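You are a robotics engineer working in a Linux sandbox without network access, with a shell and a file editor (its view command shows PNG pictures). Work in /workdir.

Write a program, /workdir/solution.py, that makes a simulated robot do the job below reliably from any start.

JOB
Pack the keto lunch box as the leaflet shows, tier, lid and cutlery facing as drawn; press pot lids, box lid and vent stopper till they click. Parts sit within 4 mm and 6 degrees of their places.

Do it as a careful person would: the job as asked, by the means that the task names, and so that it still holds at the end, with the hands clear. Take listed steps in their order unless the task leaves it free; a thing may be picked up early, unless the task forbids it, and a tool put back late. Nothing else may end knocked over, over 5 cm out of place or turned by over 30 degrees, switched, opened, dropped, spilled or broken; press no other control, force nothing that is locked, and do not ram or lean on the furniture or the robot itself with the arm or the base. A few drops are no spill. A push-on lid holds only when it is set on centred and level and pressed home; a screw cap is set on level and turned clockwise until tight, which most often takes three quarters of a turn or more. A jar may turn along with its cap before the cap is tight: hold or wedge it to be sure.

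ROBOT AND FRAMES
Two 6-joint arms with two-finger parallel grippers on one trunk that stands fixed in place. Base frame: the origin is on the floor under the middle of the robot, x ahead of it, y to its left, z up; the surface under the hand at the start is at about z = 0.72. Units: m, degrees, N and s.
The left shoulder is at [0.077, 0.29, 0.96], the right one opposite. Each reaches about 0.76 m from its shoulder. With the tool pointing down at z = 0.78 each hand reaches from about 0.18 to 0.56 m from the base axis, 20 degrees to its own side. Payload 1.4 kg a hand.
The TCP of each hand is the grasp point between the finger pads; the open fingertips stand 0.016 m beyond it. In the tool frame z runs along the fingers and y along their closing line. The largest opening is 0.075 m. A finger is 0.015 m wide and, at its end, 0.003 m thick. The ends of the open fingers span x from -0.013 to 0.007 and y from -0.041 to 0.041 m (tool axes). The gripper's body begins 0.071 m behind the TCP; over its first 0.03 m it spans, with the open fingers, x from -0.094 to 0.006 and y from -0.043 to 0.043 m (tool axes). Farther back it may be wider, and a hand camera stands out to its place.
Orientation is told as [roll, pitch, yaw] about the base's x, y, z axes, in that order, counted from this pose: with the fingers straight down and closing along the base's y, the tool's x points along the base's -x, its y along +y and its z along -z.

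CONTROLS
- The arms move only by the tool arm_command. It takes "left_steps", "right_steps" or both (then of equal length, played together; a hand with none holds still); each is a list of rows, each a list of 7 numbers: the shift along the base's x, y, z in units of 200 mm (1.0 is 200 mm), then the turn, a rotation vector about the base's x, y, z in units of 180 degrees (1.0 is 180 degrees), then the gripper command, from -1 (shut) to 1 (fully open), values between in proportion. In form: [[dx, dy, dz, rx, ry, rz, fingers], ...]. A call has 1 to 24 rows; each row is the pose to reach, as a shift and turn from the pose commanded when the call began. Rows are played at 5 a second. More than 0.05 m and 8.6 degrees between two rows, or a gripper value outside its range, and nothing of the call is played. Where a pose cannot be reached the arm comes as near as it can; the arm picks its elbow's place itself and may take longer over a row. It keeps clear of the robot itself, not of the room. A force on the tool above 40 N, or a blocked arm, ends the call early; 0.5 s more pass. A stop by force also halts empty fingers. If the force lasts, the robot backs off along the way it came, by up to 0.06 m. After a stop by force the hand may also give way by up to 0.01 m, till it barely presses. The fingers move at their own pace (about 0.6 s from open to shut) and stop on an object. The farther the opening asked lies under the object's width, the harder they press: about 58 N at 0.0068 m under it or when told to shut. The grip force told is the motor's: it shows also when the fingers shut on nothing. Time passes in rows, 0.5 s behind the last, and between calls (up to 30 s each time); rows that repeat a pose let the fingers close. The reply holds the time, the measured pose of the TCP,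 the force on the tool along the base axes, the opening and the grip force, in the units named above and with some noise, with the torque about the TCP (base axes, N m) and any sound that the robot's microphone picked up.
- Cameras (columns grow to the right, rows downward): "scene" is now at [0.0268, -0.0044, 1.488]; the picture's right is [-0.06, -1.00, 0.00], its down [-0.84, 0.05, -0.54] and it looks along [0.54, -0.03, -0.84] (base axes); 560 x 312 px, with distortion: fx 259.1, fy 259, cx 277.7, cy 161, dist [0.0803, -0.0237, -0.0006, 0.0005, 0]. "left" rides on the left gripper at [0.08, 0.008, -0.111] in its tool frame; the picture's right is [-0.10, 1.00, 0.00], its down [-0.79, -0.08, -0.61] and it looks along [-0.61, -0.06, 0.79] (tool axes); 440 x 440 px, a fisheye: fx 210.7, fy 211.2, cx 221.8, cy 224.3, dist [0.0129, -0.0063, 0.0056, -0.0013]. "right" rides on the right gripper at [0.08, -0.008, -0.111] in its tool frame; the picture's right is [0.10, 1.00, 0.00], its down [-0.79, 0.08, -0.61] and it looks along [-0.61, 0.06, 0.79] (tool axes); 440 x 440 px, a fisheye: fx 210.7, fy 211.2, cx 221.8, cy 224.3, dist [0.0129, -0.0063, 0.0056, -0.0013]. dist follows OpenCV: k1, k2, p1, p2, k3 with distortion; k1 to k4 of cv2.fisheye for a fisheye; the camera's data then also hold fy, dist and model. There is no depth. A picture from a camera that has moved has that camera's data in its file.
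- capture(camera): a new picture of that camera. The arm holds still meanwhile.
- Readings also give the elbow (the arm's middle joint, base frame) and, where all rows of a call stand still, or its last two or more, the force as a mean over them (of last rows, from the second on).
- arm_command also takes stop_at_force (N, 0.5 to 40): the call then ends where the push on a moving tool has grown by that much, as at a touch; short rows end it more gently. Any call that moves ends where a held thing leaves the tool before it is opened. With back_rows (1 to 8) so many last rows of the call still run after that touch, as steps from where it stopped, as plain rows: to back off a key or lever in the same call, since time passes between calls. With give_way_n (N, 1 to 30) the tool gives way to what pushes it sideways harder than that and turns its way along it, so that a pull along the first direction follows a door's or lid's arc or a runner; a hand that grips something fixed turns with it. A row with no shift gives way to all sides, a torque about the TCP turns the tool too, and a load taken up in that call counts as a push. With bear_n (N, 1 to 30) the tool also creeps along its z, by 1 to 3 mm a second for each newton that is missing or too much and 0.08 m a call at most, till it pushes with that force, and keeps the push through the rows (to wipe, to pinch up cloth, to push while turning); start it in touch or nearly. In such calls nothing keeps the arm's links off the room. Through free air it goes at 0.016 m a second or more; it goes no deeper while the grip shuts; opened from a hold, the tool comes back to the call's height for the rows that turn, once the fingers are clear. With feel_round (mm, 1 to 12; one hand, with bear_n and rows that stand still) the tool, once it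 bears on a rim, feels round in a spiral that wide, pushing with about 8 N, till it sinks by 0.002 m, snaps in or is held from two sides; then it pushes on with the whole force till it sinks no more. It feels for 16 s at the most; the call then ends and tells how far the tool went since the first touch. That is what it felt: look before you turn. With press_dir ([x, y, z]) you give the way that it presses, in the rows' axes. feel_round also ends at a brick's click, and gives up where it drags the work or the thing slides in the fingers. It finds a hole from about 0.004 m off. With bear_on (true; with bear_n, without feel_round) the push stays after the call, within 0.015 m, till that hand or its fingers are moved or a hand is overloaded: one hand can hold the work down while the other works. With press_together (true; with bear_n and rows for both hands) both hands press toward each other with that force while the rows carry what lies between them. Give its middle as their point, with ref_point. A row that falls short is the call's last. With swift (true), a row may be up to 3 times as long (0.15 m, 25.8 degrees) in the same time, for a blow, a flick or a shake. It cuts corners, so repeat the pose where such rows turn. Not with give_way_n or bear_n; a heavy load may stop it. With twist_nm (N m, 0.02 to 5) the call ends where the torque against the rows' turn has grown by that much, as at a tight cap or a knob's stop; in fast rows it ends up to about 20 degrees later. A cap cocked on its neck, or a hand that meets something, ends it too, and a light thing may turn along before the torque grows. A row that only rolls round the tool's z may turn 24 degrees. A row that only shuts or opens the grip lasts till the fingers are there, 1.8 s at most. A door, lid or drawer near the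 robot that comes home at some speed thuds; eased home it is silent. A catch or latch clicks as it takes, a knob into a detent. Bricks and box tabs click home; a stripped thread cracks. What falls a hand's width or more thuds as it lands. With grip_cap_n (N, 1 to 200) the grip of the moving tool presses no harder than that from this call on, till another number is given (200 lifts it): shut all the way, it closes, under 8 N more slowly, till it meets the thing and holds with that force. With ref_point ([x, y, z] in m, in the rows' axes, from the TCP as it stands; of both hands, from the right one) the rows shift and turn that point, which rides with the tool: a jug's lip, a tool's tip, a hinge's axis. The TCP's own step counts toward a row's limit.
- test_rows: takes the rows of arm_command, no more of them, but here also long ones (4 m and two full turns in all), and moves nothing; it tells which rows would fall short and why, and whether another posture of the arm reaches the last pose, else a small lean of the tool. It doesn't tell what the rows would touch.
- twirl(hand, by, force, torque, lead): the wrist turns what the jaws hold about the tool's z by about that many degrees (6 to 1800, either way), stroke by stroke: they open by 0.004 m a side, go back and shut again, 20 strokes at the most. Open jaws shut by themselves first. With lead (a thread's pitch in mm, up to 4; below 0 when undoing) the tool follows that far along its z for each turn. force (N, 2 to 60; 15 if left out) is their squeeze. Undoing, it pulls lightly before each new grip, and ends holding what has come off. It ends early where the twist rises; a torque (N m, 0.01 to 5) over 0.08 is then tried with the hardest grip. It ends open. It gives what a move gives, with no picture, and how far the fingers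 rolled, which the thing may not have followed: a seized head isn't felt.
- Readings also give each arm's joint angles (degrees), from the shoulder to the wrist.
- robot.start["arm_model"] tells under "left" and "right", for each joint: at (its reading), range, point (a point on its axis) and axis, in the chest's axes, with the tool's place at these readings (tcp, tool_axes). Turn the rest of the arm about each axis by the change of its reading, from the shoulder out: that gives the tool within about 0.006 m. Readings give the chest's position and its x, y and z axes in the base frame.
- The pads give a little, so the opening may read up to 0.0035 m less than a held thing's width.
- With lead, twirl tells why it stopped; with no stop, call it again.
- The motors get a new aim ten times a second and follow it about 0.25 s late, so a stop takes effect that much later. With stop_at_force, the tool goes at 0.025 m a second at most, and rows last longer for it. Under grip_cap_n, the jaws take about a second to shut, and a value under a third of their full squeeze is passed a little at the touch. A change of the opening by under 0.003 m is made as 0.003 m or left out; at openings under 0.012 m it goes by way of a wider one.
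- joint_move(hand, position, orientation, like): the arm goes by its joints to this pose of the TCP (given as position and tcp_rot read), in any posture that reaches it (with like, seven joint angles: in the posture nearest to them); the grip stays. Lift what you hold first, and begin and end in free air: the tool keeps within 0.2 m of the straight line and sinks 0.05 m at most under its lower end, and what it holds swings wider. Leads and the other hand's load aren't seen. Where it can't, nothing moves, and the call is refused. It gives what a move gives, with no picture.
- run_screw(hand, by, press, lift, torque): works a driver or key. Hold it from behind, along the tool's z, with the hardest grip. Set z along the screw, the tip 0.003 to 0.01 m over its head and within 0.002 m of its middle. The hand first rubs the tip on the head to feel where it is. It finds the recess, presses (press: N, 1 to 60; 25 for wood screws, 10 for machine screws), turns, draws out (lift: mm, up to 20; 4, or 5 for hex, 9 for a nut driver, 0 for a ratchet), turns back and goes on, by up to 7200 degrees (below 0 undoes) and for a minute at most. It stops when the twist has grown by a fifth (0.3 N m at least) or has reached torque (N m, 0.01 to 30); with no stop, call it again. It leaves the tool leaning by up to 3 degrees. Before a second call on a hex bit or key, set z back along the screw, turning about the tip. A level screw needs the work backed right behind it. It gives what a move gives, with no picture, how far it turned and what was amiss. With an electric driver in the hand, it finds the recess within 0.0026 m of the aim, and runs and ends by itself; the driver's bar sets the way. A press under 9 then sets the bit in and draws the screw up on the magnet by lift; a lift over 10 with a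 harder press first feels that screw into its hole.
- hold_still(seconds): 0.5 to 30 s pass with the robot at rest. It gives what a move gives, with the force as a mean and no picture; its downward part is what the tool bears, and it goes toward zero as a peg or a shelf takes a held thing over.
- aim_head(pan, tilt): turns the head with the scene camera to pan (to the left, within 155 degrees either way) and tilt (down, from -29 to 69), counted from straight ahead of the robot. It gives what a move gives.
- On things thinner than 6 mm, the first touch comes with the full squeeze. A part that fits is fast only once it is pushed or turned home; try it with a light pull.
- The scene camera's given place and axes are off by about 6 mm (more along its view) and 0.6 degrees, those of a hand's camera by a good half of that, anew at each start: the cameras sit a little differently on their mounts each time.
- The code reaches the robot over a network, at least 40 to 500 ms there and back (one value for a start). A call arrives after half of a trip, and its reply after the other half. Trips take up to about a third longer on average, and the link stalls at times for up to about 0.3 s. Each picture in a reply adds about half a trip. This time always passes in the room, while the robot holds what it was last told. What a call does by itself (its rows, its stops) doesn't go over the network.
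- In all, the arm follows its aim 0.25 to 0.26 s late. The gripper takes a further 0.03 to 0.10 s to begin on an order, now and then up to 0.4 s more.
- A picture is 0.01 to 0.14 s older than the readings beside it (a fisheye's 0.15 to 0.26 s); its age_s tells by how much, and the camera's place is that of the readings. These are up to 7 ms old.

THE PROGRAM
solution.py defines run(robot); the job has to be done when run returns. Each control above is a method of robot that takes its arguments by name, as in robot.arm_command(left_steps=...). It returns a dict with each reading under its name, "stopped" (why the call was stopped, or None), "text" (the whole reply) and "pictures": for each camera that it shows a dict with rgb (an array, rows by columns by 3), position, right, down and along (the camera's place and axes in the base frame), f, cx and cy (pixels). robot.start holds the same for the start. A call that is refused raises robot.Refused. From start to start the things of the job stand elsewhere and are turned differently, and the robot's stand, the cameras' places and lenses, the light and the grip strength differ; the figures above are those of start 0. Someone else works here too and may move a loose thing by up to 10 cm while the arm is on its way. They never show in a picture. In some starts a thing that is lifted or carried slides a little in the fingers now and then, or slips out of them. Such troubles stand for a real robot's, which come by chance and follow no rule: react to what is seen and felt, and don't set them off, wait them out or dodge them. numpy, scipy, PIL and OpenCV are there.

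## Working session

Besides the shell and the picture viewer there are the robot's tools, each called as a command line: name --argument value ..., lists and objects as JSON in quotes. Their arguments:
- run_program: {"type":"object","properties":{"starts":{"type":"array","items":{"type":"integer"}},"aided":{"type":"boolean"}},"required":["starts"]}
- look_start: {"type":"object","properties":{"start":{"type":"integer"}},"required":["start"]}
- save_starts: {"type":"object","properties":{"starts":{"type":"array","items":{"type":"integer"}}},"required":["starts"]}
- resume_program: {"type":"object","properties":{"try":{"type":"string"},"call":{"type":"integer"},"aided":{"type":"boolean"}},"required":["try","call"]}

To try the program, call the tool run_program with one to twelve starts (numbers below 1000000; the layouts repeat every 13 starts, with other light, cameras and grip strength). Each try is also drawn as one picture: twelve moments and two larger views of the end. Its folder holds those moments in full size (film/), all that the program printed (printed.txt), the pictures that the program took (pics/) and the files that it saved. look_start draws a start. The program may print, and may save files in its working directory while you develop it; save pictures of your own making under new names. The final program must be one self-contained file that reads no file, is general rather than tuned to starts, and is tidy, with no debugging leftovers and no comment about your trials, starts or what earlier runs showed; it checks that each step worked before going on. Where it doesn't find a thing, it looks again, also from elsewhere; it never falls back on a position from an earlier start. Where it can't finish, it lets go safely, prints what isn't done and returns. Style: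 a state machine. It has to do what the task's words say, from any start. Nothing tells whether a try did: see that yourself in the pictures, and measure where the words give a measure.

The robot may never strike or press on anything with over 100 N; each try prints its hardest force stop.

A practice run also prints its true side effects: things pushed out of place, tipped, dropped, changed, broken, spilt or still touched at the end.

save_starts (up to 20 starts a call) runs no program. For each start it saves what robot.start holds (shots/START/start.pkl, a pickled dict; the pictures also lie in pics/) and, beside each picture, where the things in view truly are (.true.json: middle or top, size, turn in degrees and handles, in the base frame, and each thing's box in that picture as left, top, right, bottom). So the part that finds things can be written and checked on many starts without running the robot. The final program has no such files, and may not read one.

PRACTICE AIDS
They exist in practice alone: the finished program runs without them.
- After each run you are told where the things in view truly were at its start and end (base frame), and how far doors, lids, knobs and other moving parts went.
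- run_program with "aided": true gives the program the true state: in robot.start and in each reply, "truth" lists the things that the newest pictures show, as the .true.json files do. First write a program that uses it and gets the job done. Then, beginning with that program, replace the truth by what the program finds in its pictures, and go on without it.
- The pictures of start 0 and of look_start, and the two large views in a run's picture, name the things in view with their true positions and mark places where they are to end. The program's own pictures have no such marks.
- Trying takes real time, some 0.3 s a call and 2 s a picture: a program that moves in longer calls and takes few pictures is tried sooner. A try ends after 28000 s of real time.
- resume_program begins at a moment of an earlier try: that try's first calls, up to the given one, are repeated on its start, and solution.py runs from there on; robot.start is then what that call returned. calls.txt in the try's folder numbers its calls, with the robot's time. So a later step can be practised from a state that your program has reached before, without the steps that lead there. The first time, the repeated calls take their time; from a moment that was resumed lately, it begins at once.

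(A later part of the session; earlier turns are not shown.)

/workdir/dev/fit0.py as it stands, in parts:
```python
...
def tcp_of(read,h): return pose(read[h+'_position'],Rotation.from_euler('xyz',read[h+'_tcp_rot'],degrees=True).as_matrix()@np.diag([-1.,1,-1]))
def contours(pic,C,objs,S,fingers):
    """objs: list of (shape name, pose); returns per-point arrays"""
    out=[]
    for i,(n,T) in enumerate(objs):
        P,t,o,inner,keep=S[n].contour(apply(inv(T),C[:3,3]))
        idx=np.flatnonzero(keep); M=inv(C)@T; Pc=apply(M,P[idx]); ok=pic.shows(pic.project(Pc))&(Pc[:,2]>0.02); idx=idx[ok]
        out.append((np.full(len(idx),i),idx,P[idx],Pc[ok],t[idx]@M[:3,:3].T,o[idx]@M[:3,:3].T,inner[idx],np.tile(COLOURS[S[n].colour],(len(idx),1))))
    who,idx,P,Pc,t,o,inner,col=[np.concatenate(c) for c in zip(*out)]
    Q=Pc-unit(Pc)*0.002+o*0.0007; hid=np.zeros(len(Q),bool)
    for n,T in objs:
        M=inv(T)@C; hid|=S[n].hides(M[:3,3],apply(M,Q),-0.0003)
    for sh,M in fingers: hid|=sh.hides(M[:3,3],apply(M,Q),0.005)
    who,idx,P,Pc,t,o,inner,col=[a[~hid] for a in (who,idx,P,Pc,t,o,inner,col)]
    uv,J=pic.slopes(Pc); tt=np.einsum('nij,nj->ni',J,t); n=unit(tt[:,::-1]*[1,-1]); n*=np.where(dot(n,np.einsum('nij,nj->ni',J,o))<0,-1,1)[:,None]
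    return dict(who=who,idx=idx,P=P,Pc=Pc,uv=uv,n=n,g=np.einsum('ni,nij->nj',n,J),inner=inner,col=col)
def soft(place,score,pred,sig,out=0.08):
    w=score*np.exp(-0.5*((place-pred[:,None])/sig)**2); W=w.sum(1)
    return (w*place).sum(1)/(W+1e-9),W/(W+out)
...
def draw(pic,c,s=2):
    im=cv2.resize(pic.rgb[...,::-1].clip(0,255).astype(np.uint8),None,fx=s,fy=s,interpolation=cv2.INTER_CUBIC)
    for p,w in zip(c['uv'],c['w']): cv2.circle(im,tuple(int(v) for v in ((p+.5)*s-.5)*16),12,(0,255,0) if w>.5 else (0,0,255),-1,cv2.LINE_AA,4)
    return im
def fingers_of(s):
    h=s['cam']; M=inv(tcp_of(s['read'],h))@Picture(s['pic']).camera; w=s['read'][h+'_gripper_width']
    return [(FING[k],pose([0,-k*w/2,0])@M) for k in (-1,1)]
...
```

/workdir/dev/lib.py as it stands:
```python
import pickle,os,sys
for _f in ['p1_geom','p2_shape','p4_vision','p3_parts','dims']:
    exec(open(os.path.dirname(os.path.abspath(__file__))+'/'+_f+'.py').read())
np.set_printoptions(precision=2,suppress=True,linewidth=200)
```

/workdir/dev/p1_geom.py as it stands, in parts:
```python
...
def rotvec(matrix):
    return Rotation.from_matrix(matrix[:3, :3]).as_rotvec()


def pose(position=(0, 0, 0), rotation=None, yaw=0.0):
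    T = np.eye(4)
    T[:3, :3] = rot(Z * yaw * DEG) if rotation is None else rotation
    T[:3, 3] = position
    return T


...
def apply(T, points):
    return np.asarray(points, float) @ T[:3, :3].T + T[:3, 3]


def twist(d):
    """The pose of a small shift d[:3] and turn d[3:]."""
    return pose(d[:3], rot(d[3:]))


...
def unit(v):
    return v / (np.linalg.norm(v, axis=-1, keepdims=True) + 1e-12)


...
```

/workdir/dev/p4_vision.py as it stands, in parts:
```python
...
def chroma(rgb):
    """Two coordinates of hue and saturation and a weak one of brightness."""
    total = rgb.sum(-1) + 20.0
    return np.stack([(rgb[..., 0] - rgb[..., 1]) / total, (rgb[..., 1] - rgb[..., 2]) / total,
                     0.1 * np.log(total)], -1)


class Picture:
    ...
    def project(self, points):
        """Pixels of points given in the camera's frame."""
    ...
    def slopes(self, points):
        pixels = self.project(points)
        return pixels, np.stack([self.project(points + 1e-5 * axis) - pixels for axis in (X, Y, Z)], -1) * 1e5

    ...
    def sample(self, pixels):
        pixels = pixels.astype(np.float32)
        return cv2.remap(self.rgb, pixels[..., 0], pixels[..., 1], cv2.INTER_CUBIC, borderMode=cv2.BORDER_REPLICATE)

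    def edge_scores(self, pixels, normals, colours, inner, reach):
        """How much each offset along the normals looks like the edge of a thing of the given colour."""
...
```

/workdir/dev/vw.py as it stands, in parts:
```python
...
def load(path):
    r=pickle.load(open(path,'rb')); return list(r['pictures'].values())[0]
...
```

```bash
cd /workdir/dev; cat > t9.py <<'E'
from lib import *
import json,glob
# colours of things in the scene pictures
pts={'box':[(.605,-.05,.73),(.527,0.03,.76)],'table':[(.3,-.1,.72),(.3,-.3,.72)],'tray':[(.43,-.14,.728)]}
for i in range(13):
    st=pickle.load(open(f'../shots/{i}/start.pkl','rb')); pic=Picture(st['pictures']['scene'])
    t=json.load(open(glob.glob(f'../shots/{i}/pics/*scene*.true.json')[0]))['things']
    ch=chroma(pic.rgb); br=pic.rgb.sum(-1); ill=np.zeros(2)
    for r in (.1,.07,.05,.04,.04):
        m=(np.linalg.norm(ch[...,:2]-ill,axis=-1)<r)&(br>120)&(pic.rgb.max(-1)<245); ill=np.median(ch[m][:,:2],0)
    P=[pts['box'][0],pts['table'][0],pts['tray'][0]]
    uv=pic.project(apply(inv(pic.camera),P)); c=pic.sample(uv[None])[0]
    s=f"{i} f{pic.focal[0]:.0f} ill {ill*100} "+' '.join(str(x.astype(int)) for x in c)
    for h in ['left','right']:
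        p=Picture(st['pictures'][h]); s+=' '+str(np.median(p.rgb[370:400,180:260].reshape(-1,3),0).astype(int))
    print(s)
ims=[]
for i in range(0,13,1):
    st=pickle.load(open(f'../shots/{i}/start.pkl','rb'))
    ims+=[cv2.resize(st['pictures'][h]['rgb'][::-1,::-1,::-1],None,fx=.55,fy=.55,interpolation=cv2.INTER_AREA) for h in ['left','right']]
ims+=[ims[0]*0]*6
cv2.imwrite('../v/a.png',np.vstack([np.hstack(ims[i:i+8]) for i in range(0,32,8)]))
print({k:v for k,v in st['pictures']['left'].items() if k!='rgb'})
E
python3 t9.py
```

```text
0 f259 ill [1.77 3.5 ] [ 38 106 108] [167 141 101] [105 106 103] [65 63 56] [58 53 44]
1 f230 ill [1.56 2.72] [30 81 81] [136 108  75] [91 90 88] [63 63 64] [71 71 73]
2 f255 ill [1.02 1.86] [ 45 136 148] [204 186 155] [109 112 122] [55 52 49] [51 47 43]
3 f193 ill [1.52 2.1 ] [ 66 186 190] [251 235 189] [159 158 160] [60 54 49] [39 37 34]
4 f260 ill [0.   0.68] [ 38 116 120] [176 153 113] [102 106 112] [45 46 46] [57 57 56]
5 f185 ill [-0.59  0.21] [ 50 145 152] [211 190 149] [127 134 141] [71 75 80] [76 77 80]
6 f193 ill [2.76 2.45] [ 44 108 102] [191 150 104] [107  97  92] [81 78 76] [84 82 80]
7 f220 ill [2.22 2.78] [ 52 141 136] [218 181 133] [132 124 123] [62 63 63] [43 43 44]
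8 f185 ill [2.83 2.45] [28 75 80] [127 102  76] [102  99 101] [63 60 56] [80 72 68]
9 f214 ill [2.56 3.46] [ 38 109 108] [174 136  91] [160 151 145] [91 85 79] [79 73 66]
10 f220 ill [-1.04 -0.71] [ 32 102 114] [156 136 107] [ 98 107 118] [71 73 77] [74 78 83]
11 f220 ill [0.71 2.34] [22 69 70] [117  96  66] [85 87 87] [61 65 64] [61 62 59]
12 f241 ill [0.  0.8] [ 36 104 110] [161 145 111] [93 95 99] [68 67 66] [88 85 82]
{'position': array([0.24, 0.09, 1.06]), 'right': array([ 0.1 ,  0.99, -0.01]), 'down': array([ 0.79, -0.07,  0.61]), 'along': array([ 0.61, -0.07, -0.79]), 'f': 210.7, 'cx': 221.8, 'cy': 224.3, 'fy': 211.2, 'dist': array([ 0.01, -0.01,  0.01, -0.  ]), 'model': 'fisheye', 'age_s': 0.218}
```

View /workdir/v/a.png

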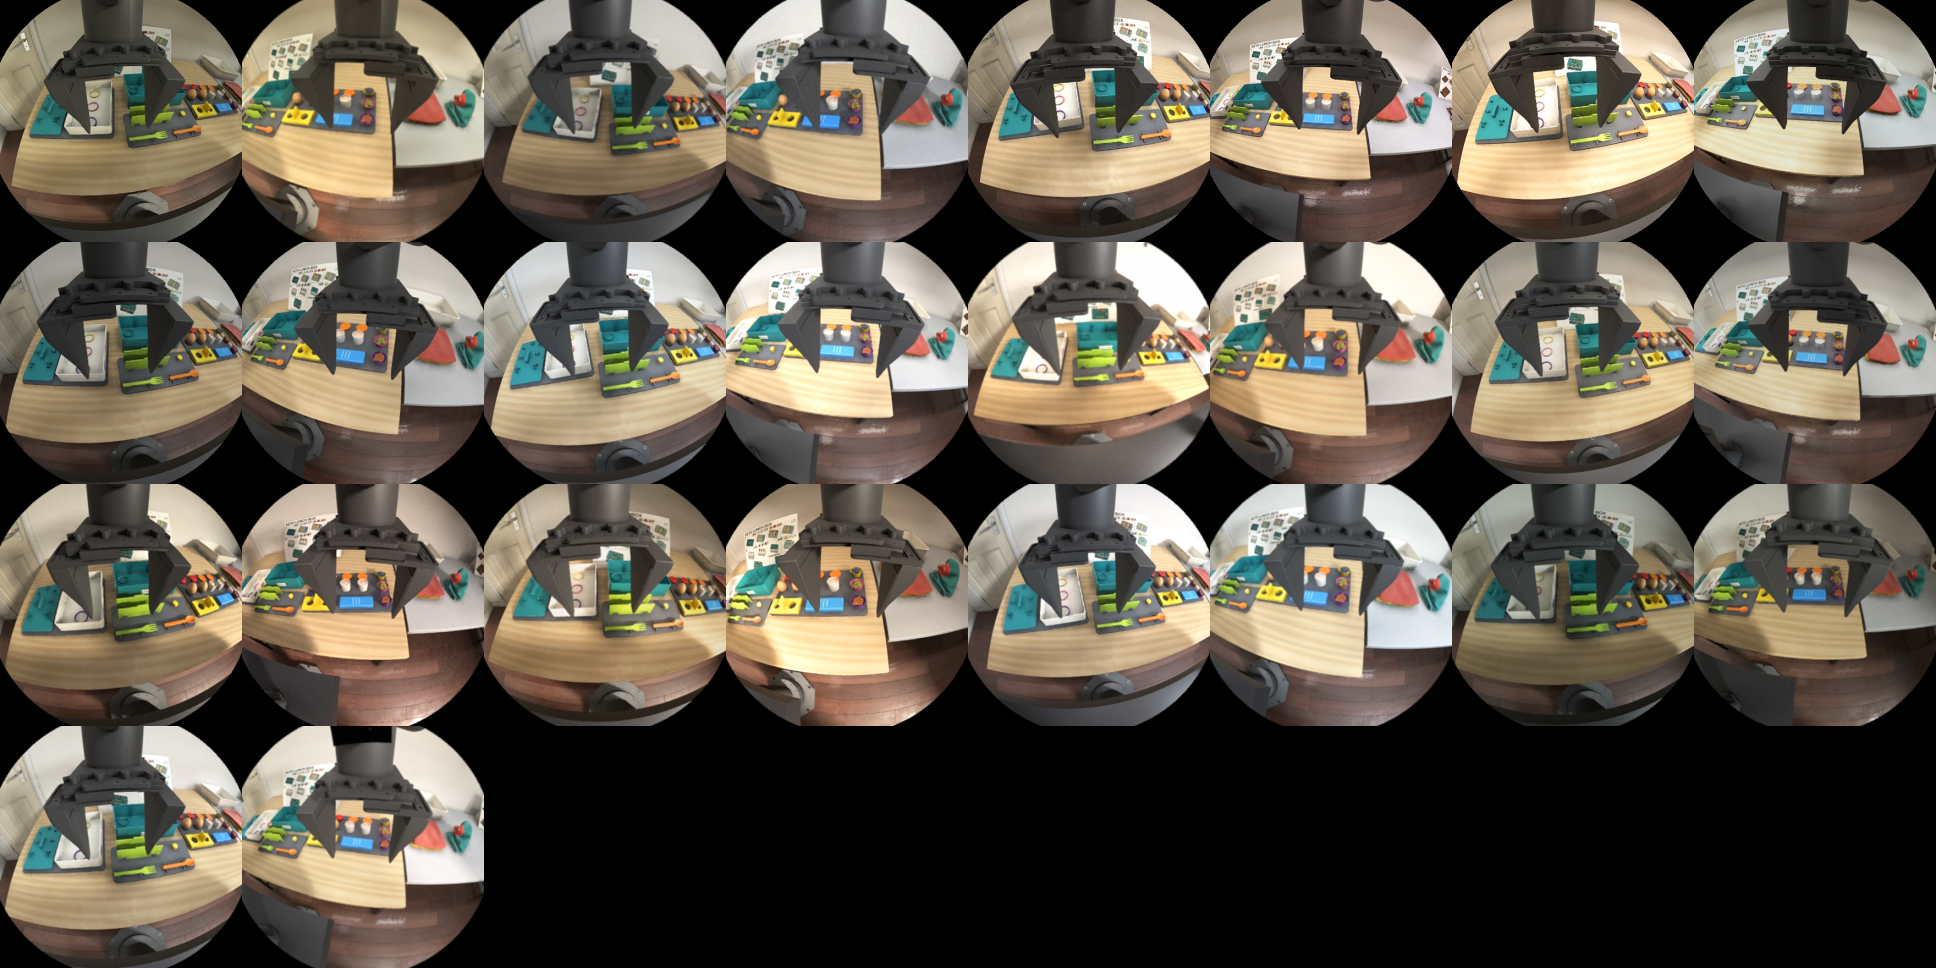

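```bash
cd /workdir/dev; cat > t10.py <<'E'
from fit0 import *
ims=[]
for run,i in [(0,1),(0,3),(0,4),(5,12),(1,40),(5,29)]:
    st,sh=pickle.load(open(f'../runs/008_start{run}/shots.pkl','rb'))
    im=(sh[i]['pic']['rgb'][::-1,::-1,::-1]/255.)**.6*255
    ims.append(cv2.resize(im[80:260,80:360].astype(np.uint8),None,fx=3.2,fy=3.2,interpolation=cv2.INTER_CUBIC))
cv2.imwrite('../v/a.png',np.vstack([np.hstack(ims[i:i+2]) for i in (0,2,4)]))
E
python3 t10.py
```

```text
(no output)
```

View /workdir/v/a.png

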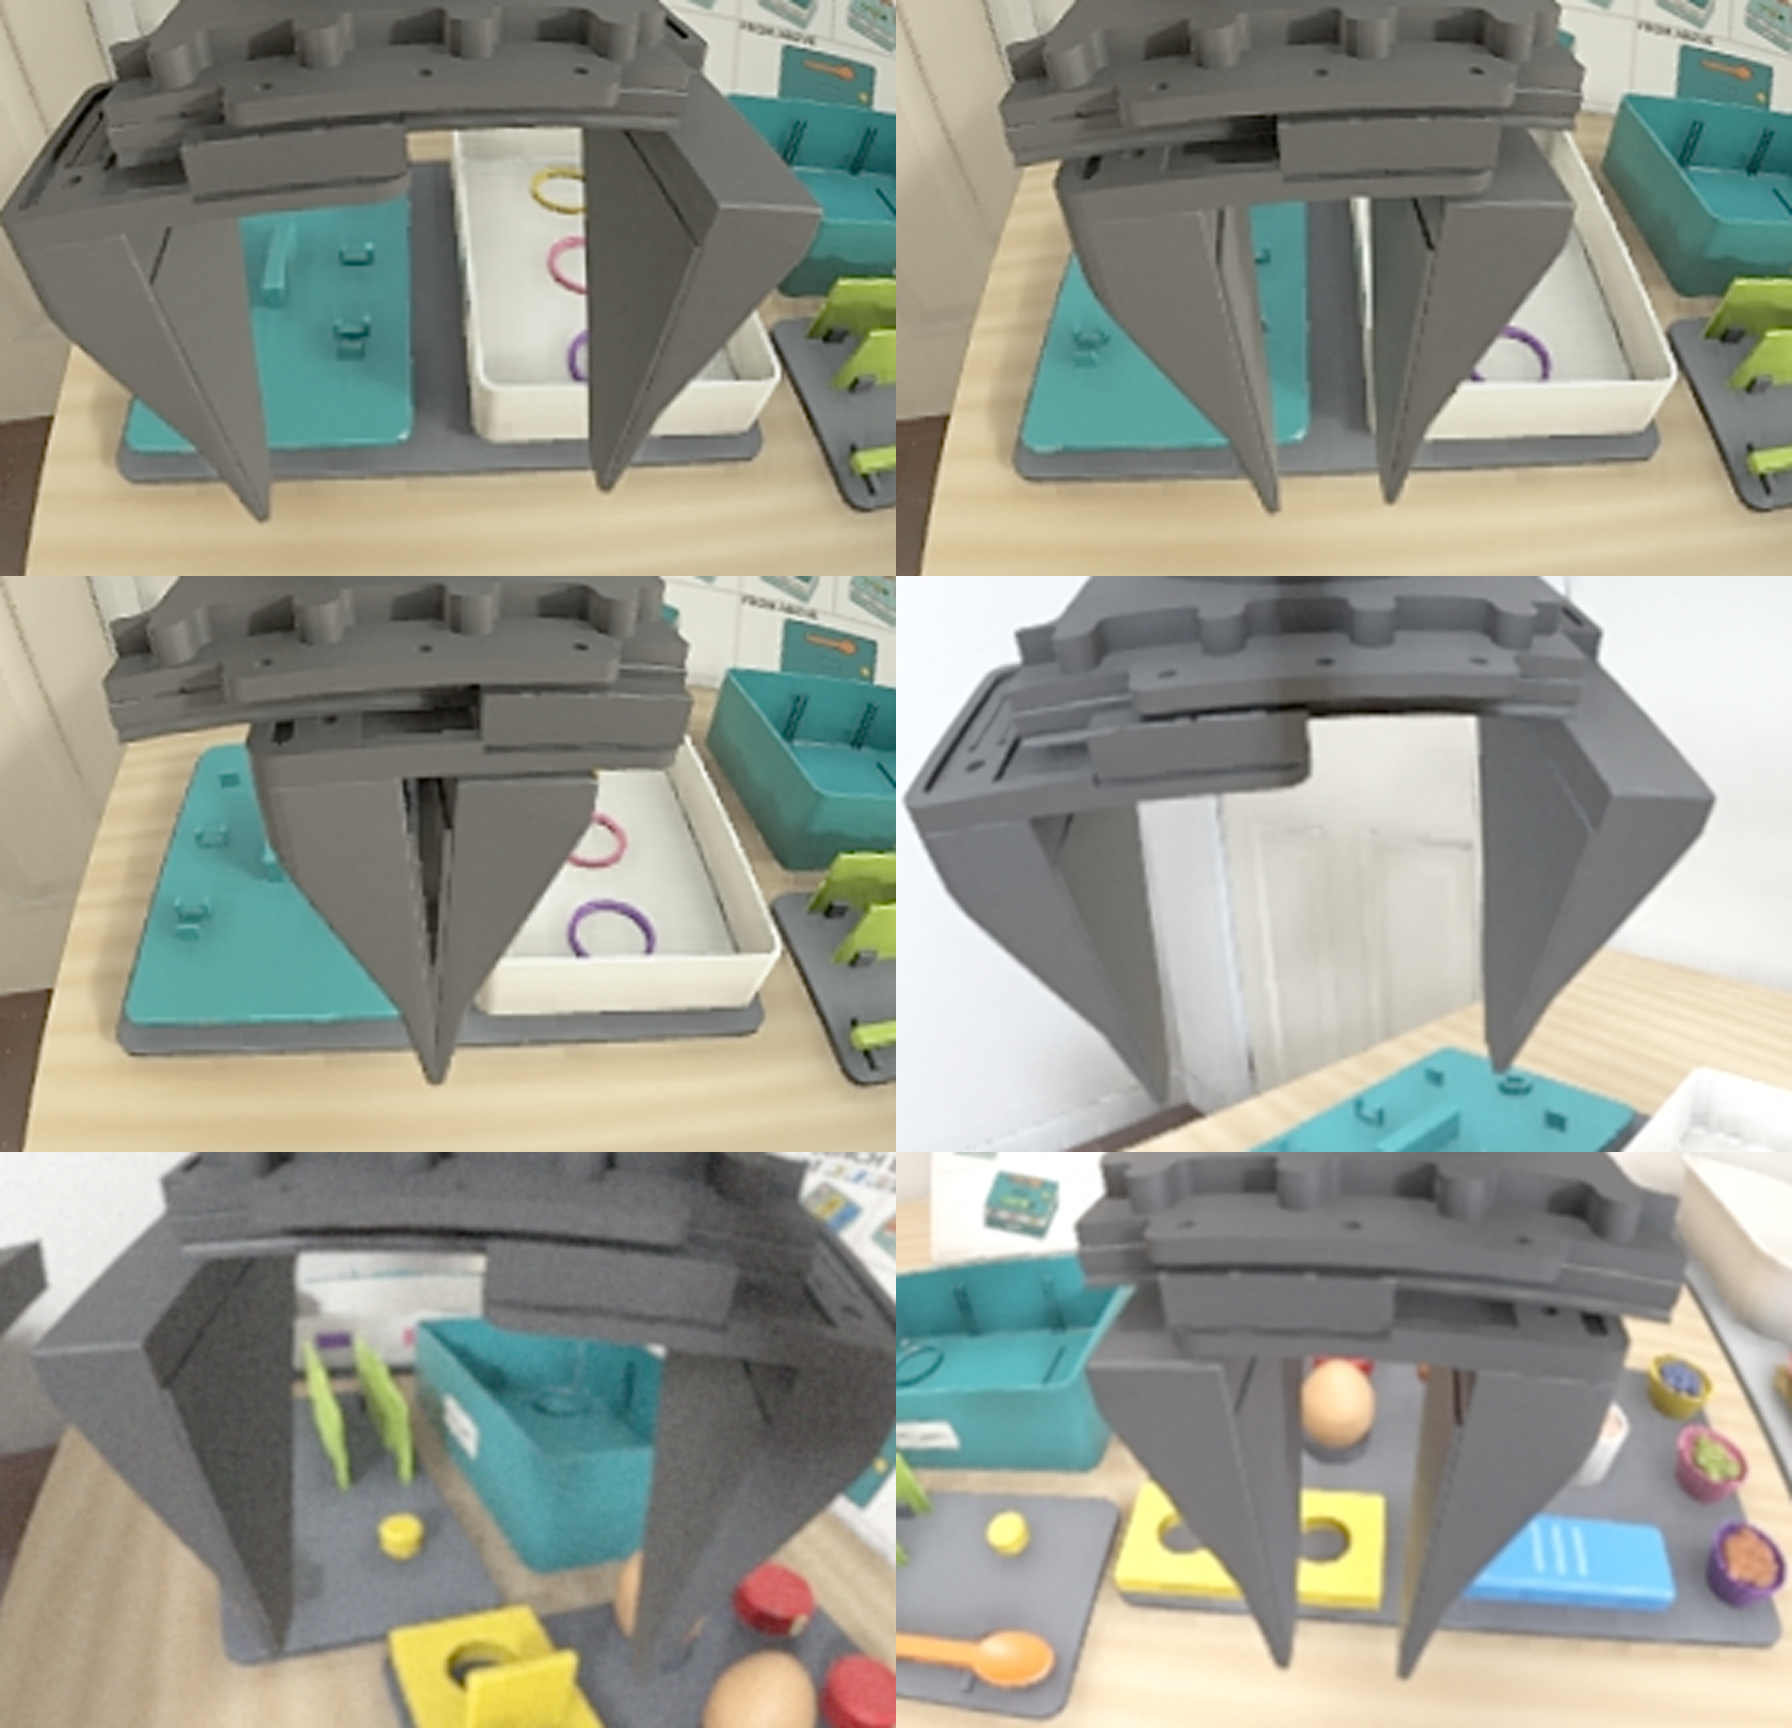

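```bash
cd /workdir/dev; cat > fing.py <<'E'
from fit0 import *
views=[]
for i in range(13):
    st=pickle.load(open(f'../shots/{i}/start.pkl','rb'))
    for h in ['left','right']: views.append(dict(key=(i,h),pic=Picture(st['pictures'][h]),read=st,h=h))
for run in [0,1,5]:
    st,sh=pickle.load(open(f'../runs/008_start{run}/shots.pkl','rb'))
    for j,s in enumerate(sh):
        if s['tag']=='fingers' or (s['tag']=='tour' and j%8==0): views.append(dict(key=(run,s['cam']),pic=Picture(s['pic']),read=s['read'],h=s['cam']))
for v in views: v['M']=inv(tcp_of(v['read'],v['h']))@v['pic'].camera; v['w']=v['read'][v['h']+'_gripper_width']
NODES=np.array([[.002,0,.015],[-.007,0,.011],[-.03,0,-.02],[-.05,0,-.045], [.005,.002,.015],[.005,.007,-.01],[.005,.0155,-.03],[.004,.023,-.046]])
SEG=[(0,1,2,-1),(1,2,12,-1),(2,3,10,-1),(4,5,10,1),(5,6,10,1),(6,7,8,1),(0,4,2,0)]
def pts(N,w):
    Wt=[];O=[];Tn=[];SG=[]
    for sg in (-1,1):
        for a,b,n,o in SEG:
            for t in (np.arange(n)+.5)/n:
                k=np.zeros(len(N));k[a]=1-t;k[b]=t; Wt.append(k); O.append([0,o*sg,0] if o else [0,0,1]); Tn.append((N[b]-N[a])*[1,sg,1]); SG.append(sg)
    Wt=np.array(Wt); m=np.c_[np.ones(len(SG)),SG,np.ones(len(SG))]
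    return (Wt@N+[0,w/2,0])*m,Wt,m,np.array(O,float),np.array(Tn)
keys=sorted({v['key'] for v in views}); mount={k:np.eye(4) for k in keys}; nn=NODES.size; N=NODES.copy()
for reach,sigs in [(14,(8,6,5,4)),(10,(4,3,2.5)),(6,(2,1.5,1.5)),(4,(1.2,1,.8)),(3,(.8,.7,.7)),(3,(.7,.7))]:
    data=[]
    for v in views:
        P,Wt,m,O,Tn=pts(N,v['w']); M=inv(mount[v['key']]@v['M']); uv,J=v['pic'].slopes(apply(M,P)); J=J@M[:3,:3]
        n=unit(np.einsum('nij,nj->ni',J,Tn)[:,::-1]*[1,-1]); n*=np.sign(dot(n,np.einsum('nij,nj->ni',J,O)))[:,None]
        g=np.einsum('ni,nij->nj',n,J); place,score=v['pic'].edge_scores(uv,n,np.tile(chroma(np.array([55.,54,52])),(len(P),1)),np.zeros(len(P),bool),reach)
        br=v['pic'].sample(np.stack([uv-2*n,uv+2*n],1)).clip(1).sum(-1); con=(br[:,0]-br[:,1])/br.sum(1); place=place-.5*con[:,None]
        if v['w']<.03: score[O[:,1]*m[:,1]<0]=0
        A=np.zeros((len(P),nn+6*len(keys))); A[:,:nn]=(Wt[:,:,None]*(g*m)[:,None]).reshape(len(P),-1); i=nn+6*keys.index(v['key']); A[:,i:i+6]=-np.c_[g,np.cross(P-v['M'][:3,3],g)]
        data.append((A,place,score)); v['uv']=uv
    sd=np.r_[np.tile([.01,.005,1e-5],len(N)),np.tile([.0035]*3+[.006]*3,len(keys))]; sd[2]=sd[14]=.005
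    cur=lambda k:np.r_[apply(mount[k],[.08,0,-.111])-[.08,0,-.111],rotvec(mount[k])]
    x0=-np.r_[(N-NODES).ravel(),np.concatenate([cur(k) for k in keys])]; x=np.zeros(len(sd))
    for sig in sigs:
        H=np.diag(1/sd**2); b=H@x0; tot=np.zeros(3)
        for v,(A,place,score) in zip(views,data):
            m,w=soft(place,score,A@x,sig); v['wt']=w; v['res']=m-A@x; tot+=[w.sum(),(w*v['res']**2).sum(),len(w)]; w=w*.5/sig**2; H+=A.T@(A*w[:,None]); b+=A.T@(w*m)
        x=np.linalg.solve(H,b)
    print(reach,tot[0]/tot[2],(tot[1]/tot[0])**.5); N+=x[:nn].reshape(-1,3)
    for i,k in enumerate(keys): d=x[nn+6*i:nn+6*i+6]; c=pose([.08,0,-.111]); mount[k]=c@twist(d)@inv(c)@mount[k]
print(N*1e3); C=np.sqrt(np.diag(np.linalg.inv(H))); print(C[:nn].reshape(-1,3)*1e3, C[nn:nn+6]*1e3)
for k in keys: print(k,cur(k)[:3]*1e3,cur(k)[3:]/DEG,'at tcp',mount[k][:3,3]*1e3)
print(np.round(sum(v['res']*v['wt'] for v in views)/sum(v['wt'] for v in views),1))
ims=[draw(v['pic'],dict(uv=v['uv'],w=v['wt']),3)[540:960,300:1020] for v in [views[i] for i in (1,5,13,27,28,36)]]
cv2.imwrite('../v/a.png',np.vstack([np.hstack(ims[i:i+2]) for i in (0,2,4)]))
E
python3 fing.py
```

```text
14 0.827119368610866 1.1706624327589448
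10 0.8090240058631095 0.7181969791960588
6 0.7869008985868207 0.49588729927085295
4 0.7621836450988473 0.40963404844743895
3 0.7509416304938259 0.3952868700841465
3 0.7493406990768507 0.3952365142158338
[[  4.86  -0.98  15.89]
 [ -7.35  -1.13  11.  ]
 [-37.61   0.9  -20.  ]
 [-62.52   3.12 -45.  ]
 [  7.32   1.62  16.56]
 [  6.78   6.71 -10.  ]
 [  7.06  14.63 -30.  ]
 [  7.17  21.27 -46.  ]]
[[0.9  0.29 1.01]
 [1.02 0.16 0.01]
 [1.16 0.2  0.01]
 [1.95 0.43 0.01]
 [0.72 0.1  0.51]
 [0.7  0.12 0.01]
 [0.7  0.23 0.01]
 [0.71 0.26 0.01]] [0.71 0.29 0.41 1.45 2.67 1.72]
(0, 'left') [ 2.27 -2.91  0.07] [-0.56  0.11 -0.14] at tcp [ 2.48 -1.63  0.21]
(0, 'right') [-1.49  0.08  5.26] [0.33 0.31 0.09] at tcp [-0.88 -0.68  5.69]
(1, 'left') [0.09 0.02 5.4 ] [-0.02 -0.11 -0.26] at tcp [-0.12  0.44  5.25]
(1, 'right') [-4.13  2.76  8.23] [-0.64  0.03  0.02] at tcp [-4.07  3.98  8.26]
(2, 'left') [-3.47 -0.65  1.91] [-0.1  -0.32 -0.  ] at tcp [-4.08 -0.44  1.47]
(2, 'right') [ 2.   -2.02 -0.05] [-0.05 -0.12  0.03] at tcp [ 1.75 -1.96 -0.22]
(3, 'left') [-1.18 -3.91  9.6 ] [ 0.13 -0.13  0.03] at tcp [-1.44 -4.19  9.42]
(3, 'right') [ 2.11 -0.34  0.37] [-0.12 -0.15  0.08] at tcp [ 1.82 -0.22  0.16]
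(4, 'left') [-6.85 -1.05  7.26] [-0.1   0.18  0.03] at tcp [-6.49 -0.91  7.51]
(4, 'right') [-2.07  1.73 -1.82] [-0.05 -0.06 -0.05] at tcp [-2.19  1.89 -1.91]
(5, 'left') [ 2.79 -0.88 -1.15] [-0.03 -0.22  0.12] at tcp [ 2.35 -0.99 -1.47]
(5, 'right') [-1.93  3.03  2.16] [0.12 0.04 0.36] at tcp [-1.85  2.29  2.21]
(6, 'left') [-0.92  2.04  7.13] [-0.17  0.12 -0.19] at tcp [-0.69  2.64  7.29]
(6, 'right') [ 5.08 -0.66 -0.92] [-0.37  0.12  0.1 ] at tcp [ 5.3  -0.08 -0.76]
(7, 'left') [-1.11 -0.52  2.52] [ 0.05  0.19 -0.12] at tcp [-0.74 -0.45  2.79]
(7, 'right') [ 2.79  0.63 -1.24] [-0.36  0.04  0.19] at tcp [ 2.86  1.06 -1.19]
(8, 'left') [-1.08  2.25  1.65] [ 0.12  0.06 -0.41] at tcp [-0.97  2.58  1.73]
(8, 'right') [0.12 1.15 2.28] [-0.23  0.03  0.  ] at tcp [0.18 1.59 2.33]
(9, 'left') [-0.12 -0.48  4.94] [ 0.18  0.11 -0.24] at tcp [ 0.1  -0.49  5.1 ]
(9, 'right') [0.99 2.   4.63] [-0.39 -0.09  0.07] at tcp [0.81 2.67 4.5 ]
(10, 'left') [ 3.42  3.13 -2.35] [-0.2   0.01 -0.07] at tcp [ 3.43  3.61 -2.34]
(10, 'right') [4.39 0.64 3.23] [-0.16  0.04  0.1 ] at tcp [4.47 0.81 3.29]
(11, 'left') [-2.86 -3.96  3.38] [0.09 0.11 0.1 ] at tcp [-2.65 -4.27  3.53]
(11, 'right') [-1.29  1.23  6.9 ] [-0.31  0.19  0.31] at tcp [-0.93  1.4   7.16]
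(12, 'left') [ 2.37 -2.4   0.7 ] [-0.1   0.14  0.04] at tcp [ 2.64 -2.25  0.9 ]
(12, 'right') [ 1.08 -0.89 -5.45] [-0.23  0.03  0.17] at tcp [ 1.15 -0.69 -5.4 ]
[-0.   0.1 -0.3 -0.2 -0.   0.1  0.1  0.   0.1  0.  -0.  -0.1 -0.1 -0.1 -0.1 -0.1 -0.  -0.1 -0.   0.  -0.   0.   0.2 -0.  -0.2  0.   0.   0.   0.1 -0.   0.  -0.  -0.   0.   0.  -0.1 -0.2 -0.1 -0.
 -0.1  0.   0.   0.   0.   0.   0.  -0.  -0.  -0.  -0.  -0.  -0.1 -0.   0.  -0.   0.1 -0.3 -0.2  0.   0.2  0.3  0.1  0.1  0.1  0.1  0.1 -0.  -0.1 -0.   0.   0.   0.  -0.   0.  -0.  -0.   0.2 -0.1
 -0.3  0.   0.1  0.1  0.1  0.1  0.1  0.2  0.1  0.1  0.  -0.1 -0.1 -0.1 -0.  -0.  -0.  -0.   0.   0.   0.   0.   0.1 -0.   0.   0.   0.   0.   0.  -0. ]
```

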